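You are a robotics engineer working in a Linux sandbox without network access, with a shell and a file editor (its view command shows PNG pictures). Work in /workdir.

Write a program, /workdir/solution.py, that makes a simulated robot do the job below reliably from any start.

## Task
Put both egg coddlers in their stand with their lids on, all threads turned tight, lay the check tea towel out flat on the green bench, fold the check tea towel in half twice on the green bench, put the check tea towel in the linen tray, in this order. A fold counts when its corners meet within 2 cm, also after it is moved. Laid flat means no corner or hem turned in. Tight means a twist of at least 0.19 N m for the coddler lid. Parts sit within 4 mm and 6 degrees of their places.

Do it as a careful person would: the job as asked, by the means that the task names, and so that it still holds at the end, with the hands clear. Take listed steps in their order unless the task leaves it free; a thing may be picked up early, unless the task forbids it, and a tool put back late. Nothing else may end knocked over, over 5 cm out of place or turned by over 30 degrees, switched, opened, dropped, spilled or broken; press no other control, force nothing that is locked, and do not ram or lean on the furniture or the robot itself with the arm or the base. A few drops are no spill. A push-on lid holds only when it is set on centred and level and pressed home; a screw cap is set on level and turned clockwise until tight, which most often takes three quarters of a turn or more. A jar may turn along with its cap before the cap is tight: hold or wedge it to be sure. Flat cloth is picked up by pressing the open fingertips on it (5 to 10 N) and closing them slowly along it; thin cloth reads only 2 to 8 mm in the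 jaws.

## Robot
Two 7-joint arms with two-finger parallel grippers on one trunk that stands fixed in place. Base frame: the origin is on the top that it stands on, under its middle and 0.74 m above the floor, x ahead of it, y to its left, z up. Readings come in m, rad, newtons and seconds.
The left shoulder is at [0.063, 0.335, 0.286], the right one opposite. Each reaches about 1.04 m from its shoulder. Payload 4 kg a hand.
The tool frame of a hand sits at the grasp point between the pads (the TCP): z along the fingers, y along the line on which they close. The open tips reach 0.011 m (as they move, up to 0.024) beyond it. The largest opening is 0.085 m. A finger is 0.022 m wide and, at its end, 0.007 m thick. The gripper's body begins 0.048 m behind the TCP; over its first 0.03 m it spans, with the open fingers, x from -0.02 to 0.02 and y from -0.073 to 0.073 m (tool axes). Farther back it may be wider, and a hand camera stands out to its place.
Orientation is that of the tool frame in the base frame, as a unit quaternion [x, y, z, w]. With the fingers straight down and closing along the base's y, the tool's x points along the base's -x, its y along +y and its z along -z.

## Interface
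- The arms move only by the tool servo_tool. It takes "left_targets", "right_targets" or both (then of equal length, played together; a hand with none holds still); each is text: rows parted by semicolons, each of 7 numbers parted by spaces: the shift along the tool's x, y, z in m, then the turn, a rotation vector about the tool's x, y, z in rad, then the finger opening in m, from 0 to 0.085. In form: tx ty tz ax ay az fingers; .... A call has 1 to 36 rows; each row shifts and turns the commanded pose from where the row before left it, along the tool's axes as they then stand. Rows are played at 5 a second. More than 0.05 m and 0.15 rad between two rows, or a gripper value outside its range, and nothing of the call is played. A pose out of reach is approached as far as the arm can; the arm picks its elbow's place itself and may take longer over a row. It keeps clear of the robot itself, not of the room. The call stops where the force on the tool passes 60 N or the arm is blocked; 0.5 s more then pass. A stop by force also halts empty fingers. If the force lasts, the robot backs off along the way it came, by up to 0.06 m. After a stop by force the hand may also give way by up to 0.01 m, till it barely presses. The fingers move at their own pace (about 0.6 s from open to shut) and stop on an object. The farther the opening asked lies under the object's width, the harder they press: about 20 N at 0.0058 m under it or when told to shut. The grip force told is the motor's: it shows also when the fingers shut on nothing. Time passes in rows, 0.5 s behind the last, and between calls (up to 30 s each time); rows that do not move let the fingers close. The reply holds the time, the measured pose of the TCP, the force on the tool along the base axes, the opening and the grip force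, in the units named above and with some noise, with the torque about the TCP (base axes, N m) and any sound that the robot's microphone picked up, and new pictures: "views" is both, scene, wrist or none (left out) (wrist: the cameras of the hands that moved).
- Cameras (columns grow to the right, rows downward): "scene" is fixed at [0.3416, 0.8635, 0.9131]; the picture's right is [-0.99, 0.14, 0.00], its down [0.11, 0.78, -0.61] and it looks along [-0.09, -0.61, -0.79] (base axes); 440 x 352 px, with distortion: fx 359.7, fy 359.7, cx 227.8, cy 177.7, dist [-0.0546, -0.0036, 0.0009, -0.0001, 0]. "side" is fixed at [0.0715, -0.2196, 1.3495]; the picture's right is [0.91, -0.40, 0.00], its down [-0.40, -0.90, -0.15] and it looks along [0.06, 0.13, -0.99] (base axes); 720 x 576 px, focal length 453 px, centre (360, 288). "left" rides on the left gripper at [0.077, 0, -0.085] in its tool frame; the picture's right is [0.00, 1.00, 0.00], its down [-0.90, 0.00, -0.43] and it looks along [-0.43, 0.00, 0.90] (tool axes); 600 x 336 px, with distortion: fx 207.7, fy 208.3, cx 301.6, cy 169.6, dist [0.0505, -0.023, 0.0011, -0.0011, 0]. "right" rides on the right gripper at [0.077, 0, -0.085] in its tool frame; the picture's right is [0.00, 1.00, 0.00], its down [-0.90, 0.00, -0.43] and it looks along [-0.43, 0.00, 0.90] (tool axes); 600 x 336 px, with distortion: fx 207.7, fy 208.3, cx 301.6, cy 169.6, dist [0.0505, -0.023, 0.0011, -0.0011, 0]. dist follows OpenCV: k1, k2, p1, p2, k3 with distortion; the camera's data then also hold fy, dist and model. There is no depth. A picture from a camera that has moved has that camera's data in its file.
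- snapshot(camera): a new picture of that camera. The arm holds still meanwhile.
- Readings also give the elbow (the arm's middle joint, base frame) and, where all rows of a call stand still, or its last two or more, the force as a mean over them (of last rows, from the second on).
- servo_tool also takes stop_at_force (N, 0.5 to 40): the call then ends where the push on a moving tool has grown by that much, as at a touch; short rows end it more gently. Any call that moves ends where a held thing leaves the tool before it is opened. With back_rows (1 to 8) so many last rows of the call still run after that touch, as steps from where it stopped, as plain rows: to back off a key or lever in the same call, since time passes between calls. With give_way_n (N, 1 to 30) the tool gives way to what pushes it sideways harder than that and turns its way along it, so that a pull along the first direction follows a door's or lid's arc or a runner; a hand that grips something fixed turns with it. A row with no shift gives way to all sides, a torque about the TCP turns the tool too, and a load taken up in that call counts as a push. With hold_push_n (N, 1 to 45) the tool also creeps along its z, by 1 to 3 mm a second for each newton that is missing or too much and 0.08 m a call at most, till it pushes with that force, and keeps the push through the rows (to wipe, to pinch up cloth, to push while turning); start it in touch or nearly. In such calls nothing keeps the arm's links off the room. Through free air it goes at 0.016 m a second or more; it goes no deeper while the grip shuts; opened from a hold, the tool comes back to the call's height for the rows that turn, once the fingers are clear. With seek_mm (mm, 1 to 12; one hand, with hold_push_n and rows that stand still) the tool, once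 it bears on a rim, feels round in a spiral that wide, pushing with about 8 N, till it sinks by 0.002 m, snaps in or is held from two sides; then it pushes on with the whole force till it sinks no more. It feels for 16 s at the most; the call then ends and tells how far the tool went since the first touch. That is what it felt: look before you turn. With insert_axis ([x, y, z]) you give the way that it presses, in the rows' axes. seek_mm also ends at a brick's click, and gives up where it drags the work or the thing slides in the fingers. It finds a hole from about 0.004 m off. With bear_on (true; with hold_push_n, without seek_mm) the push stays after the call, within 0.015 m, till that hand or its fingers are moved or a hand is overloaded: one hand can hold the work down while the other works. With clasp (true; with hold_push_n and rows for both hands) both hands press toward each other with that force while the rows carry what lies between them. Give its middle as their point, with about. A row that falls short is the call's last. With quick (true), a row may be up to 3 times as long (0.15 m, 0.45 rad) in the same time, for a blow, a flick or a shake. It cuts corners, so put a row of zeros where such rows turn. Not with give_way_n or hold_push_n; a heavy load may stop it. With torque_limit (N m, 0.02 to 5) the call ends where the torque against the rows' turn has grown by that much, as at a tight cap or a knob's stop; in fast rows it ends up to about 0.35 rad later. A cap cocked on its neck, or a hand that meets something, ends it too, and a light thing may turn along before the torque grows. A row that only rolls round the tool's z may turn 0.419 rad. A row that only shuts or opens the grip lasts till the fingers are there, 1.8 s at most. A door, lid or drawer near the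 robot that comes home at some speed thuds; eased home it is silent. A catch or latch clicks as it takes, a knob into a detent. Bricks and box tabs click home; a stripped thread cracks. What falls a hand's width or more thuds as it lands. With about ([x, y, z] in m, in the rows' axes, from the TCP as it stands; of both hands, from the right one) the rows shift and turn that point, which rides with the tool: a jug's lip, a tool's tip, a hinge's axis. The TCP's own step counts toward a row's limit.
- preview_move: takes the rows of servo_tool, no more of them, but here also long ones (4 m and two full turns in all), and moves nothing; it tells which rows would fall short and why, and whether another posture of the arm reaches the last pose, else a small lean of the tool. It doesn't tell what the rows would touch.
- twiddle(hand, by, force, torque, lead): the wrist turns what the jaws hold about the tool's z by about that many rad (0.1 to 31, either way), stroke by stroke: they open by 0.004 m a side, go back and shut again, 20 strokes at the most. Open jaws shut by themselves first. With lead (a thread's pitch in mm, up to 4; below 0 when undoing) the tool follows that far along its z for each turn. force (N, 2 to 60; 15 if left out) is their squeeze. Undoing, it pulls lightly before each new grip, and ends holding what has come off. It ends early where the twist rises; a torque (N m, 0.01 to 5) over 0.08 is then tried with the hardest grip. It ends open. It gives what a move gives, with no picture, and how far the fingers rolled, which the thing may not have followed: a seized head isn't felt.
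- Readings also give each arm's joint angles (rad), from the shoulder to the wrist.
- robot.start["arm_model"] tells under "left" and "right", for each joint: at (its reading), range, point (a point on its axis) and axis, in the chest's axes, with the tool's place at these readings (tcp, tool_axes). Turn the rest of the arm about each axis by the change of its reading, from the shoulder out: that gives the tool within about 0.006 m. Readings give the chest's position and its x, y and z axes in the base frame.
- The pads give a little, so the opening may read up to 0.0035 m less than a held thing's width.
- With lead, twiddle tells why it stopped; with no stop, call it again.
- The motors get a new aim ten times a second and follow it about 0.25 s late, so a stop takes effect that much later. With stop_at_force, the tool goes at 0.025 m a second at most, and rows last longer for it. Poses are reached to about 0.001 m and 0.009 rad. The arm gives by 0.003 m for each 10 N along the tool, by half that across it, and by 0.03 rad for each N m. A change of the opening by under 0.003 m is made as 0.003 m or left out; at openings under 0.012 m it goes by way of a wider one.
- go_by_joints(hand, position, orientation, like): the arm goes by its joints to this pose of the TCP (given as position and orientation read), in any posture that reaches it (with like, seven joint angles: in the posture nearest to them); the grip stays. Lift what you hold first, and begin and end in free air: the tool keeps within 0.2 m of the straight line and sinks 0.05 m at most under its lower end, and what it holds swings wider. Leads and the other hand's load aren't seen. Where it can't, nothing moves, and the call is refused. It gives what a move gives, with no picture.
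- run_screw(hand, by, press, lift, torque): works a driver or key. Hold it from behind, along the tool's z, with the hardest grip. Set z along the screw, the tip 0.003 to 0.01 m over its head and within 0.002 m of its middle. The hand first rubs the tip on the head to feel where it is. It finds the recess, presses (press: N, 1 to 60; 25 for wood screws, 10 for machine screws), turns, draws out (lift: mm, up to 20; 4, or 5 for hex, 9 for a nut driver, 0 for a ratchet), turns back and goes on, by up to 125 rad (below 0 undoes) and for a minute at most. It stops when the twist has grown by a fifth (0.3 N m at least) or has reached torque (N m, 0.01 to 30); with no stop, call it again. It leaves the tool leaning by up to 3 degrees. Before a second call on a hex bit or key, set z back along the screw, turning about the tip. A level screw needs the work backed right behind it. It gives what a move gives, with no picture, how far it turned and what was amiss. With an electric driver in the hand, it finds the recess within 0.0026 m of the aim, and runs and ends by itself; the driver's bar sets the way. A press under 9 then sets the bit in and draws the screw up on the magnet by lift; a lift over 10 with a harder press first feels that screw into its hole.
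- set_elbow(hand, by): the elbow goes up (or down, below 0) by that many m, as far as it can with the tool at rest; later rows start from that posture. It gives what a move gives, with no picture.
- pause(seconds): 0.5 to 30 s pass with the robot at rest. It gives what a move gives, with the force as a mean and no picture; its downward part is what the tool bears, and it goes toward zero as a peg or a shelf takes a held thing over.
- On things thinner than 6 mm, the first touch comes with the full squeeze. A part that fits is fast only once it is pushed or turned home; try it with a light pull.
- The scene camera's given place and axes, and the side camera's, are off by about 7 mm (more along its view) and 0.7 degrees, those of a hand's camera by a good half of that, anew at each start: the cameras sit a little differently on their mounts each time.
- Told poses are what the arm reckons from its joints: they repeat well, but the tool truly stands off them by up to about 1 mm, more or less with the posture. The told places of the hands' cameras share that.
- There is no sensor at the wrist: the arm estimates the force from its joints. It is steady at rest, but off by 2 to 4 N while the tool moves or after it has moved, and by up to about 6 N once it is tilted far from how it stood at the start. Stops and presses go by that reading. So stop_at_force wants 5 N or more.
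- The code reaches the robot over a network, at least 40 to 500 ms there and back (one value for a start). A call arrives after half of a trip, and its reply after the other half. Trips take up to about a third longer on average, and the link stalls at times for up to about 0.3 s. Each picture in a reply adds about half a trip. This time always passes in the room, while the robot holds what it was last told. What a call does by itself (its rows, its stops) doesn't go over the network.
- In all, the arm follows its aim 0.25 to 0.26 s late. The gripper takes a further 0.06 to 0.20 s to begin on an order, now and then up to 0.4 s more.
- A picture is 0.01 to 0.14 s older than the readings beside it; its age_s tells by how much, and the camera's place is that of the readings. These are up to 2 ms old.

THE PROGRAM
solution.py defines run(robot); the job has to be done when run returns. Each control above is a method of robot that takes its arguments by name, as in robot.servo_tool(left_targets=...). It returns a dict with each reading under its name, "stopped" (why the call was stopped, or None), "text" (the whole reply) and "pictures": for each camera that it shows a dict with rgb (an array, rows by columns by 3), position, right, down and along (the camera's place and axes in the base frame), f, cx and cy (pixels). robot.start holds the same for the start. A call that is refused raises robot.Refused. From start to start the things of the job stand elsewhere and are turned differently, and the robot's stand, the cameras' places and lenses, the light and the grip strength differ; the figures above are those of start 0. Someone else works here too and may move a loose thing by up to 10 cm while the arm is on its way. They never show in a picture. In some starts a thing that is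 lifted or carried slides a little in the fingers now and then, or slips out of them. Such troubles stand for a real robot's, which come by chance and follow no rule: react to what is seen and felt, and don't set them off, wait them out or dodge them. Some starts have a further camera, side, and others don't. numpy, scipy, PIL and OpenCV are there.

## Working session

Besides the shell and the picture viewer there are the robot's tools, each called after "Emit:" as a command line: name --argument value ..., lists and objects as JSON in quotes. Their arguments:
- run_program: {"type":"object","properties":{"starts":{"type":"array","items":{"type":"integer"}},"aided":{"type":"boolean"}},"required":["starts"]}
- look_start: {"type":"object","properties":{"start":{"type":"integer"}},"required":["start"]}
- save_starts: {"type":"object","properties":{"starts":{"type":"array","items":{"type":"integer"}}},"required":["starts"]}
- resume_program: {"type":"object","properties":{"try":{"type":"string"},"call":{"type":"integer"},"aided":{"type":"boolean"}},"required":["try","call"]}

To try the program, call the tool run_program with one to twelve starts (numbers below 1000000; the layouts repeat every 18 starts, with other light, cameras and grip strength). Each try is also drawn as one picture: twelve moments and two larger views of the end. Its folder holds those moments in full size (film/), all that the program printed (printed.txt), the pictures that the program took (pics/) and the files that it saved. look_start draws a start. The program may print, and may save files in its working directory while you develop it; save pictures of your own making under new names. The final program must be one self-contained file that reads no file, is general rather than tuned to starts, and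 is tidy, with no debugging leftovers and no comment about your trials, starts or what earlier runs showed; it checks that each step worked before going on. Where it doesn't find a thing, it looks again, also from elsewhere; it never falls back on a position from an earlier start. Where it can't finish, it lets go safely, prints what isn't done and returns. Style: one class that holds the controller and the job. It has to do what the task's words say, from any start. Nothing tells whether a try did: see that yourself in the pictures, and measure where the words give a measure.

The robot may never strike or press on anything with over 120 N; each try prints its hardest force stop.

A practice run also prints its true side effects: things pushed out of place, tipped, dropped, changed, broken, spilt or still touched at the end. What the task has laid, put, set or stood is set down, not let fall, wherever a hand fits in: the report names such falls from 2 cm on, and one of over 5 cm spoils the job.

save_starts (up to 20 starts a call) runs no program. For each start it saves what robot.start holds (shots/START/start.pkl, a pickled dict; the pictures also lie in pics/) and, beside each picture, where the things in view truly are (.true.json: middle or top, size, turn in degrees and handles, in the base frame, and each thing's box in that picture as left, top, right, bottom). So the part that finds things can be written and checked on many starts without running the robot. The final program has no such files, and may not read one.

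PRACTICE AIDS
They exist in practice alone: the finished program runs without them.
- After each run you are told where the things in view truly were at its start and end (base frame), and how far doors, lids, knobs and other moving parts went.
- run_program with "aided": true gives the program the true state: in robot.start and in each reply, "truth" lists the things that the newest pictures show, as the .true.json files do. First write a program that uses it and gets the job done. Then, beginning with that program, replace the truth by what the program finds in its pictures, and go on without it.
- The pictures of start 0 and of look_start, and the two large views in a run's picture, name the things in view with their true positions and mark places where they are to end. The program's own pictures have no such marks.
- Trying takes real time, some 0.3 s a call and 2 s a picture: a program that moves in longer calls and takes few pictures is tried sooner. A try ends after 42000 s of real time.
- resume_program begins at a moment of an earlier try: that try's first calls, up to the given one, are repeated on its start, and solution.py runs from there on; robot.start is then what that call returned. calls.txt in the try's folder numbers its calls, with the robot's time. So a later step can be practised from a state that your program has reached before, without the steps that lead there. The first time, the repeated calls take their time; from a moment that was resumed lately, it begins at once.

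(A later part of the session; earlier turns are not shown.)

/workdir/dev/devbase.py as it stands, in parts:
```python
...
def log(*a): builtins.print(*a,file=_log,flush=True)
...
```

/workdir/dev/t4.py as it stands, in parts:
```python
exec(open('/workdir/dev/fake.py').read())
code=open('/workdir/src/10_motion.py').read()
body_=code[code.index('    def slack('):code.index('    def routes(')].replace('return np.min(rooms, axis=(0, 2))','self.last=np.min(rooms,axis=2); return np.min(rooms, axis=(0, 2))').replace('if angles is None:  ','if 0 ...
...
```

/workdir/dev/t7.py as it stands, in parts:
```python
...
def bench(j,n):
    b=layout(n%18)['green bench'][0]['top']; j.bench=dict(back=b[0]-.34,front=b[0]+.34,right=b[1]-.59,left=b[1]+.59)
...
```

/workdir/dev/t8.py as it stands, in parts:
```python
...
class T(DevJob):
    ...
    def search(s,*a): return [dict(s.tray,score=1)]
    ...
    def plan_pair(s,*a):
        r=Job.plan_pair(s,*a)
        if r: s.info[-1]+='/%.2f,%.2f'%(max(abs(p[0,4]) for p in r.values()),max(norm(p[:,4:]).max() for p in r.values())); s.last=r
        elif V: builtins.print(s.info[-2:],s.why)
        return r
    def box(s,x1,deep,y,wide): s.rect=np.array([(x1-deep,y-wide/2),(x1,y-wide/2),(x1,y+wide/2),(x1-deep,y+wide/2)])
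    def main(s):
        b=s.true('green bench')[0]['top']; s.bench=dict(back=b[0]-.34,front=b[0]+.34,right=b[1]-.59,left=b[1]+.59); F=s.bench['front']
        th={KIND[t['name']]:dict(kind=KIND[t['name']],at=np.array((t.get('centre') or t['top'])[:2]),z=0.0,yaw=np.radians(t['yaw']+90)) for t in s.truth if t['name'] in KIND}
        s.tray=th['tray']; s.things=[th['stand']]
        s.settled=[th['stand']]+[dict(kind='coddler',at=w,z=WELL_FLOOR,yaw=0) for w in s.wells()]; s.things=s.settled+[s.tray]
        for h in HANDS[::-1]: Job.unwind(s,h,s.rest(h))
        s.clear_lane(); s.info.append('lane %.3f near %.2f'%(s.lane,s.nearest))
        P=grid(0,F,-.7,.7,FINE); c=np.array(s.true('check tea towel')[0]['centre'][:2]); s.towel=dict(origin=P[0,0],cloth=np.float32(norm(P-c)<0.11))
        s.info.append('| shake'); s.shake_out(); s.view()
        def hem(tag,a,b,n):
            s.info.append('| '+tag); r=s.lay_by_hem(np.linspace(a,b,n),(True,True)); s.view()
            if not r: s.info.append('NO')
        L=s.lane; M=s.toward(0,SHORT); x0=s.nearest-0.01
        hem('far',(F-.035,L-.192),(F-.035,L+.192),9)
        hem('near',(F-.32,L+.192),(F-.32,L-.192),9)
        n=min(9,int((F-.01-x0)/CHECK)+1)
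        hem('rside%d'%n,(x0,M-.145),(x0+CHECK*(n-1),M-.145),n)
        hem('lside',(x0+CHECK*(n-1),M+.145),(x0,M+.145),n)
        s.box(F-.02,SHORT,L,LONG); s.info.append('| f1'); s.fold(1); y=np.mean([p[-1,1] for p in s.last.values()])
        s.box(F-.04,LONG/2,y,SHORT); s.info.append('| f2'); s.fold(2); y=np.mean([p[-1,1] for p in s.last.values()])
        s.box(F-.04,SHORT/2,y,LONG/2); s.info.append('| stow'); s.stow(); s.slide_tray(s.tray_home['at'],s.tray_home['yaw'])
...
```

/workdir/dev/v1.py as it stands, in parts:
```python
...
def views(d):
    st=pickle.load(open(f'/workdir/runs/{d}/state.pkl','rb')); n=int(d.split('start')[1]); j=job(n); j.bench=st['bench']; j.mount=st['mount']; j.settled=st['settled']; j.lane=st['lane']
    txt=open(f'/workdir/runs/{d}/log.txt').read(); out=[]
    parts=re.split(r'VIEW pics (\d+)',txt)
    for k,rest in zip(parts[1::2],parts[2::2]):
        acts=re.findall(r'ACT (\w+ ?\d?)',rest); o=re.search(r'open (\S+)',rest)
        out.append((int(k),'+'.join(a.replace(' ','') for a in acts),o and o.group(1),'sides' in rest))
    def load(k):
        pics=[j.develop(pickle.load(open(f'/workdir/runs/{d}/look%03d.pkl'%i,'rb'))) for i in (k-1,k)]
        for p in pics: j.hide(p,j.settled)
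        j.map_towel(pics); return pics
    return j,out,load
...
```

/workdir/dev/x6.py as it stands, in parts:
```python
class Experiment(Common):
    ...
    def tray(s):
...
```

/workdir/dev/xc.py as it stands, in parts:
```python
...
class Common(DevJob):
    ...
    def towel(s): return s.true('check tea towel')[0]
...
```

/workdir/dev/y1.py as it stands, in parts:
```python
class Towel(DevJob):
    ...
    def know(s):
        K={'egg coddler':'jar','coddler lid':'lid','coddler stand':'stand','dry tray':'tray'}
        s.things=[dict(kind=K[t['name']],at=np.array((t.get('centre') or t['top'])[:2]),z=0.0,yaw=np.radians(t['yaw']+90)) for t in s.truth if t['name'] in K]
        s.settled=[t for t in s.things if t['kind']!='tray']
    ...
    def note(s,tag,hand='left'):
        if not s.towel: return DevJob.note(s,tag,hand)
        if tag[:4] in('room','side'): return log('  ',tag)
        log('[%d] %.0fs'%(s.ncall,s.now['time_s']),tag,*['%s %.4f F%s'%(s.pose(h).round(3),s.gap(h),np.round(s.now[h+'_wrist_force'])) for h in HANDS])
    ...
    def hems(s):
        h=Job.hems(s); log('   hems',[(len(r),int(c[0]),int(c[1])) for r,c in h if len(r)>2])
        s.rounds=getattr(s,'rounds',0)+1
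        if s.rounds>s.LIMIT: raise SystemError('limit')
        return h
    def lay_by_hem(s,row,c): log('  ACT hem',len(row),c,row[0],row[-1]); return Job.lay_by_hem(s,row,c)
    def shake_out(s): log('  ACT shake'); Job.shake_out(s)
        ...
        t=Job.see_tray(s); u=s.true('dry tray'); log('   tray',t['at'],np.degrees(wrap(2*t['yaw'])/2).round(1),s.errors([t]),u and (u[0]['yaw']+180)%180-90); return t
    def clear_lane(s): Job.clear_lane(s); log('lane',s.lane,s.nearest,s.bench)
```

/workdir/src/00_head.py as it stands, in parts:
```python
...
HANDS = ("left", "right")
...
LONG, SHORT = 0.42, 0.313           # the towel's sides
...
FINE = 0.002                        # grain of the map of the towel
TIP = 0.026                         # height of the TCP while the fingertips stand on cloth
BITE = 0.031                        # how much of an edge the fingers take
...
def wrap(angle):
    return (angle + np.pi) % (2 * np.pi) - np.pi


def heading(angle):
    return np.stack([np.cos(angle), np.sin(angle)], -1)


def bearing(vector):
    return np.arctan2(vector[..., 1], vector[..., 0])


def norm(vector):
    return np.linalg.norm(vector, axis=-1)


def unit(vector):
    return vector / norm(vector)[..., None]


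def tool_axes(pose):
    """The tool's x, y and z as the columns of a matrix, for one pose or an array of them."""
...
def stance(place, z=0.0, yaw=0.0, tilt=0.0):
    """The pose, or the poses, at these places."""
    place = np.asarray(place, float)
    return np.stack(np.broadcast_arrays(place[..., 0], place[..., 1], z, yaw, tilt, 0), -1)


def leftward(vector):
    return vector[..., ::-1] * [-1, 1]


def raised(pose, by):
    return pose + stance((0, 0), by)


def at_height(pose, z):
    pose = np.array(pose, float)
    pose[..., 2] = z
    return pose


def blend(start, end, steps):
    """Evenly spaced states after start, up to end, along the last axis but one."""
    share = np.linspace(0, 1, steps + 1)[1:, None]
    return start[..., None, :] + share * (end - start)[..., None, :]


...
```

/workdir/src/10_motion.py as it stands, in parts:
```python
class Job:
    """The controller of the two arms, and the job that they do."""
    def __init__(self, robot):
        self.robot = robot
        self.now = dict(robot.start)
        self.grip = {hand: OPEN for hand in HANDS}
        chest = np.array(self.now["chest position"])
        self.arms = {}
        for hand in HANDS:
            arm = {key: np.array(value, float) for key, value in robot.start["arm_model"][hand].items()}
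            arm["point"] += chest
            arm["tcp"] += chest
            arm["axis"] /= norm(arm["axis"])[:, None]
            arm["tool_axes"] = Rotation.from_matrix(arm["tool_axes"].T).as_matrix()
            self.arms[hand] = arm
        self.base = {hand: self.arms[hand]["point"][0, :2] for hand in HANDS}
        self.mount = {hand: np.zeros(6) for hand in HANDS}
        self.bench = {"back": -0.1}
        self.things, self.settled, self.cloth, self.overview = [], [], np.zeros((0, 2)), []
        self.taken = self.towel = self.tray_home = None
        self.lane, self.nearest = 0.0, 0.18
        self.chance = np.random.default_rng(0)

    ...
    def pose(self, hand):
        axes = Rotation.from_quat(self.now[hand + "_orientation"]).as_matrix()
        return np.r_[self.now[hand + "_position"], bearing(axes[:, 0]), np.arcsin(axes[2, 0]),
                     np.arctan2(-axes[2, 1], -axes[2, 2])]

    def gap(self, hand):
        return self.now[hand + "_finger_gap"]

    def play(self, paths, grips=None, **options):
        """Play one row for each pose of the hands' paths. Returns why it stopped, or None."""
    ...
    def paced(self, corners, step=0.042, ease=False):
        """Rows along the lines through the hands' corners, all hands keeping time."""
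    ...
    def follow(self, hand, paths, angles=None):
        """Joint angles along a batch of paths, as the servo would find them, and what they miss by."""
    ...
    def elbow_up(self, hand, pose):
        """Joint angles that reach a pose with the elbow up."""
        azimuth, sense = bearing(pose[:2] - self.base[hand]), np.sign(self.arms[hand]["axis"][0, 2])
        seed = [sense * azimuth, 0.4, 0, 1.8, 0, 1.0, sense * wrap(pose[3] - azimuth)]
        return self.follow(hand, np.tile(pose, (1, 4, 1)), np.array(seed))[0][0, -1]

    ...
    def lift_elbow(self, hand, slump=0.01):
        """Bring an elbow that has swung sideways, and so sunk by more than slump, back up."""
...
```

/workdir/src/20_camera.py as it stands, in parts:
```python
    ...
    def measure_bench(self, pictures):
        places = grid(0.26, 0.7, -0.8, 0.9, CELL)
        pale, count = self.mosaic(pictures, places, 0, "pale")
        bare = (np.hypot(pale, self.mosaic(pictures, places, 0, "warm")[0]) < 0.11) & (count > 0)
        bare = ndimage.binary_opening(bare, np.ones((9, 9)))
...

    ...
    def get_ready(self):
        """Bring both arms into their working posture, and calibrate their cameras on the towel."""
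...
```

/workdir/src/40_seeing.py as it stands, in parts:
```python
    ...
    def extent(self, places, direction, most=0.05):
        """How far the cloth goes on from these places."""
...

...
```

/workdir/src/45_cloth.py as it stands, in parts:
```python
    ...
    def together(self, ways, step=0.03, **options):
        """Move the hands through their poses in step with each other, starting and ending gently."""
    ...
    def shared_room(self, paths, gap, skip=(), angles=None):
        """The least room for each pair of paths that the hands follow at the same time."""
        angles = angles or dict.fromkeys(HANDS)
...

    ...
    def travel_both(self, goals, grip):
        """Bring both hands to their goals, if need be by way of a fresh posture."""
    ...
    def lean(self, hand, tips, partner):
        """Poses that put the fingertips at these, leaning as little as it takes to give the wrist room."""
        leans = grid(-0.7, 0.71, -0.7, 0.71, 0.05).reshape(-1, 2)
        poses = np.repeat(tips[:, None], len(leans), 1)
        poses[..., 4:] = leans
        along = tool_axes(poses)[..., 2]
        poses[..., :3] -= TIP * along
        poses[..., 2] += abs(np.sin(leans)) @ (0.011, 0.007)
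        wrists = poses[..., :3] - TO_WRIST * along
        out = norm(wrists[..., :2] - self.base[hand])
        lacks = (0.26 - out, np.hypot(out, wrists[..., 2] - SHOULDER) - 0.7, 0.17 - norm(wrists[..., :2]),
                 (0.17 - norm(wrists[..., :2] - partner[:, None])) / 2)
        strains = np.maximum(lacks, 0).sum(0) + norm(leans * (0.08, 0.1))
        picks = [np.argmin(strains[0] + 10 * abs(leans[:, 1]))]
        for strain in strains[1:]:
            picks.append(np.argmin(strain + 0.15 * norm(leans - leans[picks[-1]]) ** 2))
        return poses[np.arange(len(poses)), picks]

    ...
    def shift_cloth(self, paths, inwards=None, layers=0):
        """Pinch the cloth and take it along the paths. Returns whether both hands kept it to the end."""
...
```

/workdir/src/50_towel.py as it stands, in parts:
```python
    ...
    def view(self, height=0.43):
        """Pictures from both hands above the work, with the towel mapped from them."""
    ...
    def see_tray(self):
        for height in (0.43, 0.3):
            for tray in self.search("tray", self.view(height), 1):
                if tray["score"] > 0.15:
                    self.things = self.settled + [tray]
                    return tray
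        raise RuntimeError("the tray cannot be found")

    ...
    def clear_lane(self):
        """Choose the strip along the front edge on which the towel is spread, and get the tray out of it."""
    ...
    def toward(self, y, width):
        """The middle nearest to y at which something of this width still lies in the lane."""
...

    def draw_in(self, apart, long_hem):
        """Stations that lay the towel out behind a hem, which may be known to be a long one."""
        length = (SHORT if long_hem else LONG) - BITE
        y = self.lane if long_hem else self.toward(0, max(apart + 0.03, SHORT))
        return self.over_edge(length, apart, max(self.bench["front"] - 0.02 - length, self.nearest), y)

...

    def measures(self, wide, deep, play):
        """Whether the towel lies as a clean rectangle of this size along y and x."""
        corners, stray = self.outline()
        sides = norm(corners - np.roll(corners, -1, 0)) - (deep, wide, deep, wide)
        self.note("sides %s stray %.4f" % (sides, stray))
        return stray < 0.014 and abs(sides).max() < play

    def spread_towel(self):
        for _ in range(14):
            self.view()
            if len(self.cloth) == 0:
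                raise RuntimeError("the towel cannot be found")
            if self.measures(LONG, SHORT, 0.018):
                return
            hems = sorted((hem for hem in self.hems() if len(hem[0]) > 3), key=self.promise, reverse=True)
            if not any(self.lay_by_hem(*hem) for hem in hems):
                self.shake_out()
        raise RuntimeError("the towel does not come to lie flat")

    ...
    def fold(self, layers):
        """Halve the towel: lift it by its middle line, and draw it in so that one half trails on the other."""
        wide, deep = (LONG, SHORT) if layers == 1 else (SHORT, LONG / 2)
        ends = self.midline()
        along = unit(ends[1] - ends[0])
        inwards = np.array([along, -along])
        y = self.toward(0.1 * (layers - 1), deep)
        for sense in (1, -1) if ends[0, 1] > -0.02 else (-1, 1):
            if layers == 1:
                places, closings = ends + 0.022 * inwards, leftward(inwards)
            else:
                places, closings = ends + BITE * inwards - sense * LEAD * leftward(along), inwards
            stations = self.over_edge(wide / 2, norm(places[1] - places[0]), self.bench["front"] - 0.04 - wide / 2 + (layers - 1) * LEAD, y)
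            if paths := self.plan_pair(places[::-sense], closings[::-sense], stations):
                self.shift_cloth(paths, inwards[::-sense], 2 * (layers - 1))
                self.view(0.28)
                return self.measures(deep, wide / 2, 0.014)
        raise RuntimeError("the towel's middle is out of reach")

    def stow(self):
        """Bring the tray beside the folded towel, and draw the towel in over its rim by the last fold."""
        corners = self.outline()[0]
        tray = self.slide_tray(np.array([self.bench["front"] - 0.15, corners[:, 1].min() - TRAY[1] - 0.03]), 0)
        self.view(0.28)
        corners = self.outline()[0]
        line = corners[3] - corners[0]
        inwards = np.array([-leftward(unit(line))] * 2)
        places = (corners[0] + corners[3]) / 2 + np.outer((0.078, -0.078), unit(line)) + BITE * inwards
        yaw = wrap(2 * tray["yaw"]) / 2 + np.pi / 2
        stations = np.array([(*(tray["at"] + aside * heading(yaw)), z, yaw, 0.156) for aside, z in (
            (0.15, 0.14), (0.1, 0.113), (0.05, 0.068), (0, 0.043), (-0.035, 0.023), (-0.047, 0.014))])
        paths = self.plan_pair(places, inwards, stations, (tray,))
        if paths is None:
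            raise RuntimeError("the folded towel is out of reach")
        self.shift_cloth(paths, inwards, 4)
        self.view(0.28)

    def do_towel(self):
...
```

View /workdir/view/a.png

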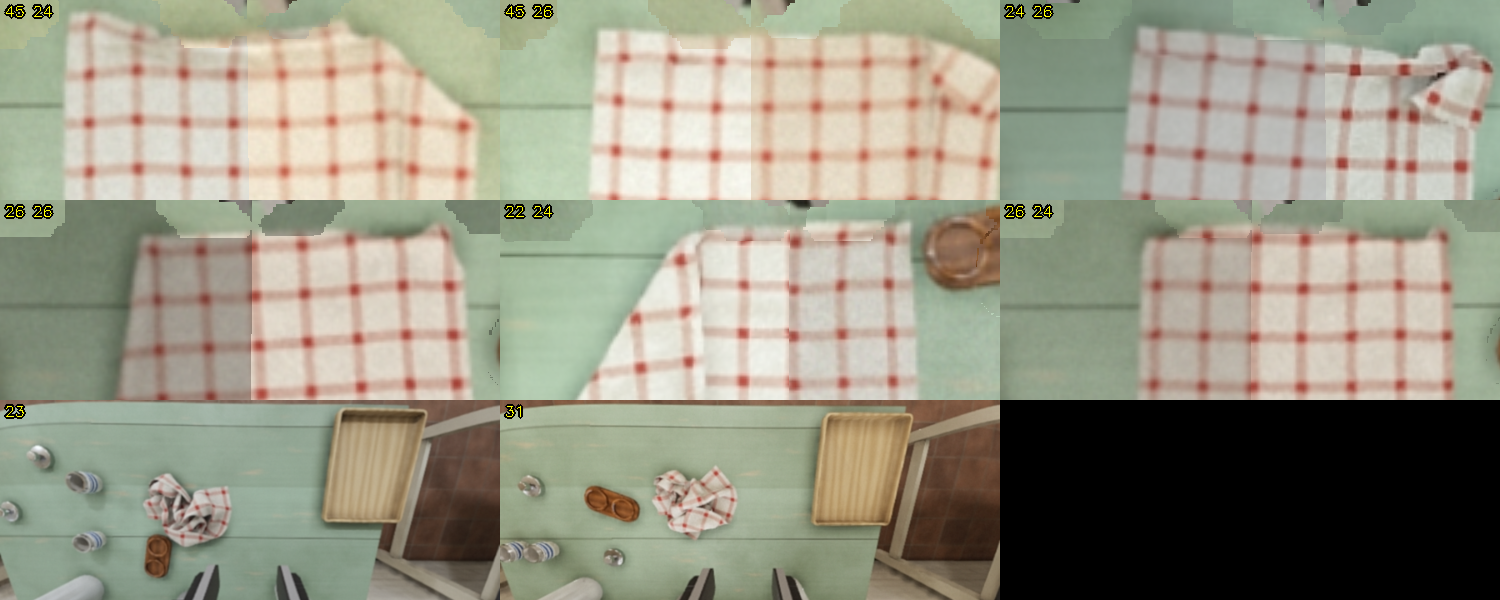

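```bash
cd /workdir && python3 - <<'E'
p='/workdir/src/45_cloth.py'; s=open(p).read()
a=s.index("        strains = np.maximum(lacks"); 
s=s[:a]+'''        strains = np.maximum(lacks, 0).sum(0) + norm(leans * (0.08, 0.1)) + 10 * abs(leans[:, 1]) * (tips[:, 2:3] == 0)
        picks = [np.argmin(strains[0])]
        for strain in strains[1:]:
            picks.append(np.argmin(strain + 0.15 * norm(leans - leans[picks[-1]]) ** 2))
        return poses[np.arange(len(poses)), picks]

    def share_of(self, hand, stations, swivel):
        """A hand's path, four poses from station to station, while it is turned by swivel against the pair.

        A station is (x, y, z, turn, apart) of the middle between the fingertips; at turn 0 the hands are abreast.
        """
        stations = np.c_[stations, np.broadcast_to(swivel, len(stations))]
        states = np.vstack([stations[0], blend(stations[:-1], stations[1:], 4).reshape(-1, 6)])
        aside = np.sign(self.base[hand][1]) * states[:, 4:5] / 2 * leftward(heading(states[:, 3]))
        tips = stance(states[:, :2] + aside, states[:, 2], states[:, 3] + states[:, 5])
        return self.lean(hand, tips, states[:, :2] - aside)

    def plan_pair(self, places, closings, stations, skip=()):
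        """Paths that lift two pinches (left, right) to the first station, such that the others can follow."""
        line = places[0] - places[1]
        first = np.r_[places.mean(0), 0, wrap(bearing(line) - np.pi / 2), norm(line)]
        lift = np.array([first, first + (0, 0, 0.06, 0, 0), stations[0]])
        ups, downs = {}, {}
        for hand, closing, flips in zip(HANDS, closings, ([0, 0, 1, 1], [0, 1, 0, 1])):
            swivels = bearing(closing) - first[3] + np.array([0.5, -0.5]) * np.pi
            squared = swivels - wrap(4 * swivels) / 4
            ups[hand] = np.array([self.share_of(hand, lift, (a, a, b)) for a, b in zip(swivels, squared)])[flips]
            downs[hand] = np.array([self.share_of(hand, stations, b) for b in squared])[flips]
        room, twist = np.inf, 0
        for paths in (ups, downs):
            angles = {hand: np.array([self.elbow_up(hand, path[0]) for path in paths[hand]]) for hand in HANDS}
            room = np.minimum(room, self.shared_room(paths, 0.02, skip, angles))
            twist += sum(abs(self.twist(hand, paths[hand])).max(1) for hand in HANDS)
        best = np.argmax(np.minimum(room, 0.012) - 0.0005 * twist * (room > 0.004))
        self.note("room %s twist %s" % (room, twist))
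        return {hand: ups[hand][best] for hand in HANDS} if room[best] > 0 else None

    def pinching(self):
        return all(self.gap(hand) > 0.0012 for hand in HANDS)

    def apart(self):
        """The distance between the fingertips of the two hands."""
        left, right = (self.pose(hand)[:3] + TIP * tool_axes(self.pose(hand))[:, 2] for hand in HANDS)
        return norm(left - right)

    def pinch(self, paths, inwards, layers):
        """Take the cloth at the start of the paths.

        Tips that both stand on the cloth gather its top layer. At an edge of several layers, one tip holds
        the cloth down while the other comes in along the bench and scoops up all of them.
        """
        width = max(0.042, 0.0125 * layers) if layers > 1 else 0.035
        starts, ends = ({hand: path[0].copy() for hand, path in paths.items()} for _ in range(2))
        for hand, inward in zip(HANDS, inwards if layers > 1 else ()):
            starts[hand][:2] -= inward * width / 2
            starts[hand][5] = ends[hand][5] = 0.001 * layers / width * (leftward(heading(ends[hand][3])) @ inward)
        self.travel_both({hand: raised(pose, 0.055) for hand, pose in starts.items()}, width)
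        for hand in HANDS:
            self.lift_elbow(hand, 0.02)
        self.together({hand: raised(pose, 0.001 + 0.001 * (layers > 2)) for hand, pose in starts.items()}, 0.025)
        shares = np.clip(np.arange(-5, 11) / 8, 0, 1)
        self.play({hand: at_height(starts[hand] + np.outer(shares, ends[hand] - starts[hand]), self.pose(hand)[2])
                   for hand in HANDS}, dict.fromkeys(HANDS, width * (1 - shares)), hold_push_n=13)
        self.note("pinched")

    def release(self):
        poses = {hand: np.tile(self.pose(hand), (4, 1)) for hand in HANDS}
        self.play(poses, dict.fromkeys(HANDS, [0.008, 0.014, 0.02, 0.02]))
        self.play(self.paced({hand: raised(self.pose(hand), 0.09) for hand in HANDS}, 0.02))

    def stretch(self):
        """Move the hands apart till the cloth that hangs between them is taut."""
        more = (LONG - 0.026 - self.apart()) / 2
        if more > 0.004:
            self.together({hand: self.pose(hand) + stance((0, side * more)) for hand, side in zip(HANDS, (1, -1))},
                          0.008, stop_at_force=7)

    def hang(self, paths, inwards=None, layers=1, stretch=False):
        """Pinch the cloth and lift it along the paths. If a hand loses it, it is put back, and this is False."""
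        self.pinch(paths, inwards, layers)
        done = 1
        while self.pinching() and done < 9:
            self.together({hand: path[done:done + 4] for hand, path in paths.items()}, 0.03 if done > 1 else 0.02)
            done += 4
        if stretch and self.pinching():
            self.stretch()
        self.misses = 0 if self.pinching() else self.misses + 1
        if self.misses:
            self.together({hand: raised(path[done - 1::-1], 0.004) for hand, path in paths.items()})
            self.release()
        return not self.misses

    def lay(self, stations):
        """Carry the hanging cloth through the stations and let go of it."""
        for hand in HANDS:
            self.lift_elbow(hand, 0.02)
        self.together({hand: self.share_of(hand, stations, self.pose(hand)[3] - stations[0, 3]) for hand in HANDS})
        self.note("laid")
        self.release()

    def over_edge(self, length, apart, end, y):
        """Stations that let cloth of this length hang, then draw it in over the bench's front edge."""
        front, high = self.bench["front"], length + 0.025
        return np.array([(x, y, z, 0, apart) for x, z in (
            (front - 0.15, high), (front + 0.06, min(high, 0.25)), (front + 0.045, 0.073), (front - 0.02, 0.048),
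            (end + 0.03, 0.028), (end, 0.02), (end, 0.005))])

'''
open(p,'w').write(s)
p='/workdir/src/50_towel.py'; s=open(p).read()
a=s.index("    def draw_in"); b=s.index("    def measures")
s=s[:a]+'''    def draw_in(self, apart):
        """Stations that lay the towel out behind an edge that is held this far apart."""
        length = (SHORT if apart > SHORT else LONG) - BITE
        end = max(self.bench["front"] - 0.02 - length, self.nearest)
        return self.over_edge(length, apart, end, self.toward(0, max(apart + 0.03, SHORT)))

    def draw_out(self, places, closings):
        """Hang the towel from two places, stretch it and draw it in. False if they are out of reach."""
        paths = self.plan_pair(places, closings, self.draw_in(norm(places[0] - places[1])))
        if paths and self.hang(paths, stretch=True):
            self.lay(self.draw_in(self.apart() - 0.003))
        return bool(paths)

    def shake_out(self):
        """Draw out a towel that shows no hem by two places far apart, rather on its free far side."""
        depth = ndimage.distance_transform_edt(self.towel["cloth"]) * FINE
        ring = self.towel["origin"] + FINE * np.argwhere(abs(depth - min(0.028, depth.max() / 2)) < FINE)
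        ring = ring[np.min([norm(ring - base) for base in self.base.values()], 0) > 0.22]
        ways = heading(self.chance.uniform(-1.2, 1.2, (12, 1)) + np.array([1, -1]) * self.chance.uniform(1, np.pi / 2))
        pairs = ring[np.argmax(ways @ ring.T, -1)] if len(ring) else []
        for places in sorted(pairs, key=lambda pair: -norm(pair[0] - pair[1])):
            line = places[0] - places[1]
            if norm(line) > 0.1 and self.draw_out(places, [leftward(unit(line))] * 2):
                return
        raise RuntimeError("no grip on the towel is in reach")

    def hem_grips(self, hem, corners):
        """Where to pinch a hem near its two ends, and the ways into the cloth there."""
        places, inwards = [], []
        for piece, corner, sense in zip((hem[9::-1], hem[-10:]), corners, (-1, 1)):
            onward = unit(piece[-2] - piece[0])
            inward = sense * leftward(onward)
            place = piece[-3] + (BITE - 0.001) * inward
            beyond = self.extent(place - 0.01 * inward, onward) - 0.016 if corner else 0
            places.append(place + (beyond - self.misses % 3 * (0.006 if corner else 0.02)) * onward)
            inwards.append(inward)
        return np.array(places), np.array(inwards)

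    def turn_about(self, places, inwards):
        """Bring a long hem that faces away to the near side: lay it sideways, change hands and draw it in."""
        front = self.bench["front"]
        apart = min(norm(places[0] - places[1]), front - 0.23)
        for sense, shift in ((1, 0.1), (-1, -0.1), (1, 0.16)):
            stations = np.array([(front - 0.04 - apart / 2, self.lane + shift - sense * back, z, sense * np.pi / 2, apart)
                                 for back, z in ((0.2, 0.3), (0.07, 0.07), (0.02, 0.025), (0, 0.02), (0, 0.005))])
            again = stations[-1, :2] + sense * np.array([(apart / 2, 0), (-apart / 2, 0)])
            sideways = np.array([(0, -sense)] * 2)
            paths = self.plan_pair(places, inwards, stations)
            if paths and self.plan_pair(again, sideways, self.draw_in(apart)):
                if self.hang(paths):
                    self.lay(stations)
                    self.draw_out(again, sideways)
                return True
        return False

    def lay_by_hem(self, hem, corners):
        """Draw the towel out by a hem. False if that is out of reach.

        A hem that is drawn back over the rest stays turned in, so a whole long one is turned about instead.
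        """
        places, inwards = self.hem_grips(hem, corners)
        facing = abs(wrap(bearing(places[0] - places[1]) - np.pi / 2))
        whole = all(corners) and norm(hem[0] - hem[-1]) > SHORT + 0.02
        return (facing < 2 and self.draw_out(places, inwards)
                or whole and self.turn_about(places[::-1], inwards[::-1])
                or facing > 1.1 and self.draw_out(places[::-1], inwards[::-1]))

    def promise(self, candidate):
        """How much drawing the towel out by this hem is likely to help. The near one was held last."""
        hem, corners = candidate
        line = hem[0] - hem[-1]
        facing = abs(wrap(bearing(line) - np.pi / 2))
        return (norm(line) + 0.02 * sum(corners) + 0.1 * (all(corners) and norm(line) > SHORT + 0.02)
                - 0.12 * (facing < 0.5) + 0.02 * (facing < 2) + self.chance.uniform(0, 0.03 + 0.03 * self.misses))

'''+s[b:]
s=s.replace("if len(hem[0]) > 3), key","if len(hem[0]) > 42), key")
s=s.replace('''            if paths := self.plan_pair(places[::-sense], closings[::-sense], stations):
                self.shift_cloth(paths, inwards[::-sense], 2 * (layers - 1))
''','''            if paths := self.plan_pair(places[::-sense], closings[::-sense], stations):
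                if self.hang(paths, inwards[::-sense], layers):
                    self.lay(stations)
''')
s=s.replace("        self.shift_cloth(paths, inwards, 4)\n","        if self.hang(paths, inwards, 4):\n            self.lay(stations)\n")
s=s.replace('''            for tray in self.search("tray", self.view(height), 1):
                if''','''            for tray in sorted(self.search("tray", self.view(height), 3), key=lambda tray: -tray["score"]):
                if''')
open(p,'w').write(s)
p='/workdir/src/40_seeing.py'; s=open(p).read()
s=s.replace("> 0.92","> 0.955"); open(p,'w').write(s)
p='/workdir/src/10_motion.py'; s=open(p).read()
s=s.replace("self.lane, self.nearest = 0.0, 0.18","self.lane, self.nearest, self.misses = 0.0, 0.18, 0"); open(p,'w').write(s)
p='/workdir/dev/t8.py'; s=open(p).read()
s=s.replace("np.linspace(a,b,n),(True,True)","np.linspace(a,b,12*n-11),(True,True)").replace("(F-.035,L-.192),(F-.035,L+.192)","(F-.02,L-.2),(F-.02,L+.2)").replace("(F-.32,L+.192),(F-.32,L-.192)","(F-.335,L+.2),(F-.335,L-.2)").replace(".145",".156").replace("0.015)","0.018)")
s=s.replace("; s.last=r\n","\n").replace("    def box(","    def lay(s,st): s.last={0:st}; Job.lay(s,st)\n    def box(")
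open(p,'w').write(s)
p='/workdir/dev/y1.py'; s=open(p).read()
s=s.replace("(len(r),int(c[0]),int(c[1])) for r,c in h if len(r)>2","(int(100*norm(r[0]-r[-1])+2),int(c[0]),int(c[1])) for r,c in h").replace("log('  ACT hem',len(row),c,","log('  ACT hem',int(100*norm(row[0]-row[-1])+2),'c%d'%sum(c),")
s=s.replace("    def clear_lane(s): Job","    def clear_lane(s): s.measure_bench(s.overview); Job")
open(p,'w').write(s)
p='/workdir/dev/v1.py'; s=open(p).read()
s=s.replace(r"ACT (\w+ ?\d?)",r"ACT (\w+ ?\d*)").replace("'sides' in rest","'sides' in rest or 'ACT stow' in rest or 'ACT stow' in txt[:txt.index('VIEW pics '+k)]"); open(p,'w').write(s)
E
cat > dev/y2.py <<'E'
class Experiment(Towel):
    LIMIT=9
    final=False
    def draw_out(s,*a):
        s.final=True; r=Job.draw_out(s,*a); s.final=False; return r
    def release(s):
        if s.variant and s.final and s.pinching() and s.apart()>0.36:
            sh=np.clip(np.arange(-3,8)/6,0,1); log('   iron')
            s.play({h:s.pose(h)+stance(np.outer(sh,(-0.0165,0))) for h in HANDS},dict.fromkeys(HANDS,0.035*sh),hold_push_n=9); s.note('ironed')
            s.play(s.paced({h:raised(s.pose(h),0.09) for h in HANDS},0.02))
        else: Job.release(s)
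    def main(s):
        s.variant=int(s.now['left_position'][0]*1e4)%2==0; log('iron' if s.variant else 'plain')
        s.know(); s.get_ready(); s.do_towel()
E
./build.sh dev/devbase.py && timeout 570 python3 dev/t8.py 0 3 6 12 14 17 | cut -c1-420 | sed 's/\/0.00,0.0[0-9]//g; s/ t0.00//g'
```

```text
0 ok sim 370 cpu 6 lane 0.000 near 0.27 | shake 10/0.05,0.05 | far 10 10 10 | near 5/0.05,0.05 | rside7 18 | lside 18 | f1 24 | f2 12 | stow tray(0.42,-0.14) 13/0.05,0.05 tray(0.34,-0.41)
3 ok sim 394 cpu 6 tray(0.38,-0.49) lane -0.110 near 0.18 | shake 8/0.05,0.05 | far 1(l:other@0/17) 8 8 | near 5/0.55,0.55 | rside8 8 X U U | lside 8 | f1 7 | f2 14 | stow tray(0.38,-0.25) 13/0.05,0.05 tray(0.34,-0.37)
6 ok sim 407 cpu 7 tray(0.42,-0.51) lane -0.135 near 0.18 | shake 9 | far -12(l:other@0/17) 9 -11(l:other@4/9) 10 8 8 | near 5/0.45,0.45 | rside9 2(l:other@4/9) X U U | lside 9 | f1 19 | f2 13 | stow tray(0.42,-0.27) 10/0.05,0.05 tray(0.39,-0.39)
12 ok sim 401 cpu 6 tray(0.38,-0.45) lane -0.075 near 0.18 | shake 0(r:joint@0/9)/0.00,0.10 | far 10 8 8 | near 7/0.45,0.45 | rside8 9 X U U | lside 9 | f1 15 | f2 14 | stow tray(0.38,-0.21) 13/0.05,0.05 tray(0.34,-0.34)
14 ok sim 388 cpu 6 tray(0.33,-0.32) lane 0.030 near 0.17 | shake 7/0.35,0.35 | far 9 8 8 | near 7/0.40,0.40 | rside7 8 | lside 8 | f1 7 | f2 14 | stow tray(0.33,-0.14) 13/0.05,0.05 tray(0.24,-0.10)
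17 ok sim 338 cpu 7 tray(0.38,-0.55) lane -0.205 near 0.22 | shake -3(r:joint@0/9) -3(r:joint@0/9) 8/0.05,0.05 | far -22(l:other@0/17) -1(l:other@9/17) -13(l:other@0/17) 8 | near 8/0.45,0.45 | rside7 -15(l:other@4/9) -20(l:other@0/9) NO | lside 8 | f1 8 X U U | f2 14 | stow tray(0.38,-0.34) 10/0.05,0.05 tray(0.30,-0.41)
```

```bash
cd /workdir && ls && wc -l src/*.py dev/*.py
```

```text
build.sh
dev
pics
runs
shots
show_starts.py
solution.py
src
start0
tile.py
view
   160 src/00_head.py
   256 src/10_motion.py
   314 src/20_camera.py
   274 src/30_coddlers.py
    93 src/40_seeing.py
   171 src/45_cloth.py
   244 src/50_towel.py
    93 dev/base.py
    14 dev/cam.py
    11 dev/data.py
    50 dev/devbase.py
    17 dev/e1.py
    35 dev/e2.py
    17 dev/e3.py
    36 dev/e4.py
    39 dev/e5.py
    30 dev/e6.py
    35 dev/e7.py
    51 dev/fake.py
    30 dev/fit.py
    33 dev/kin0.py
     9 dev/layouts.py
     2 dev/model.py
     9 dev/off.py
    35 dev/t1.py
    32 dev/t4.py
    17 dev/t6.py
    23 dev/t7.py
    63 dev/t8.py
     8 dev/tops.py
    35 dev/v1.py
    25 dev/x1.py
    32 dev/x2.py
     3 dev/x3.py
    97 dev/x4.py
    50 dev/x5.py
    58 dev/x6.py
    20 dev/x7.py
    33 dev/x8.py
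    38 dev/x9.py
    23 dev/xc.py
    36 dev/y1.py
    14 dev/y2.py
  2665 total
```

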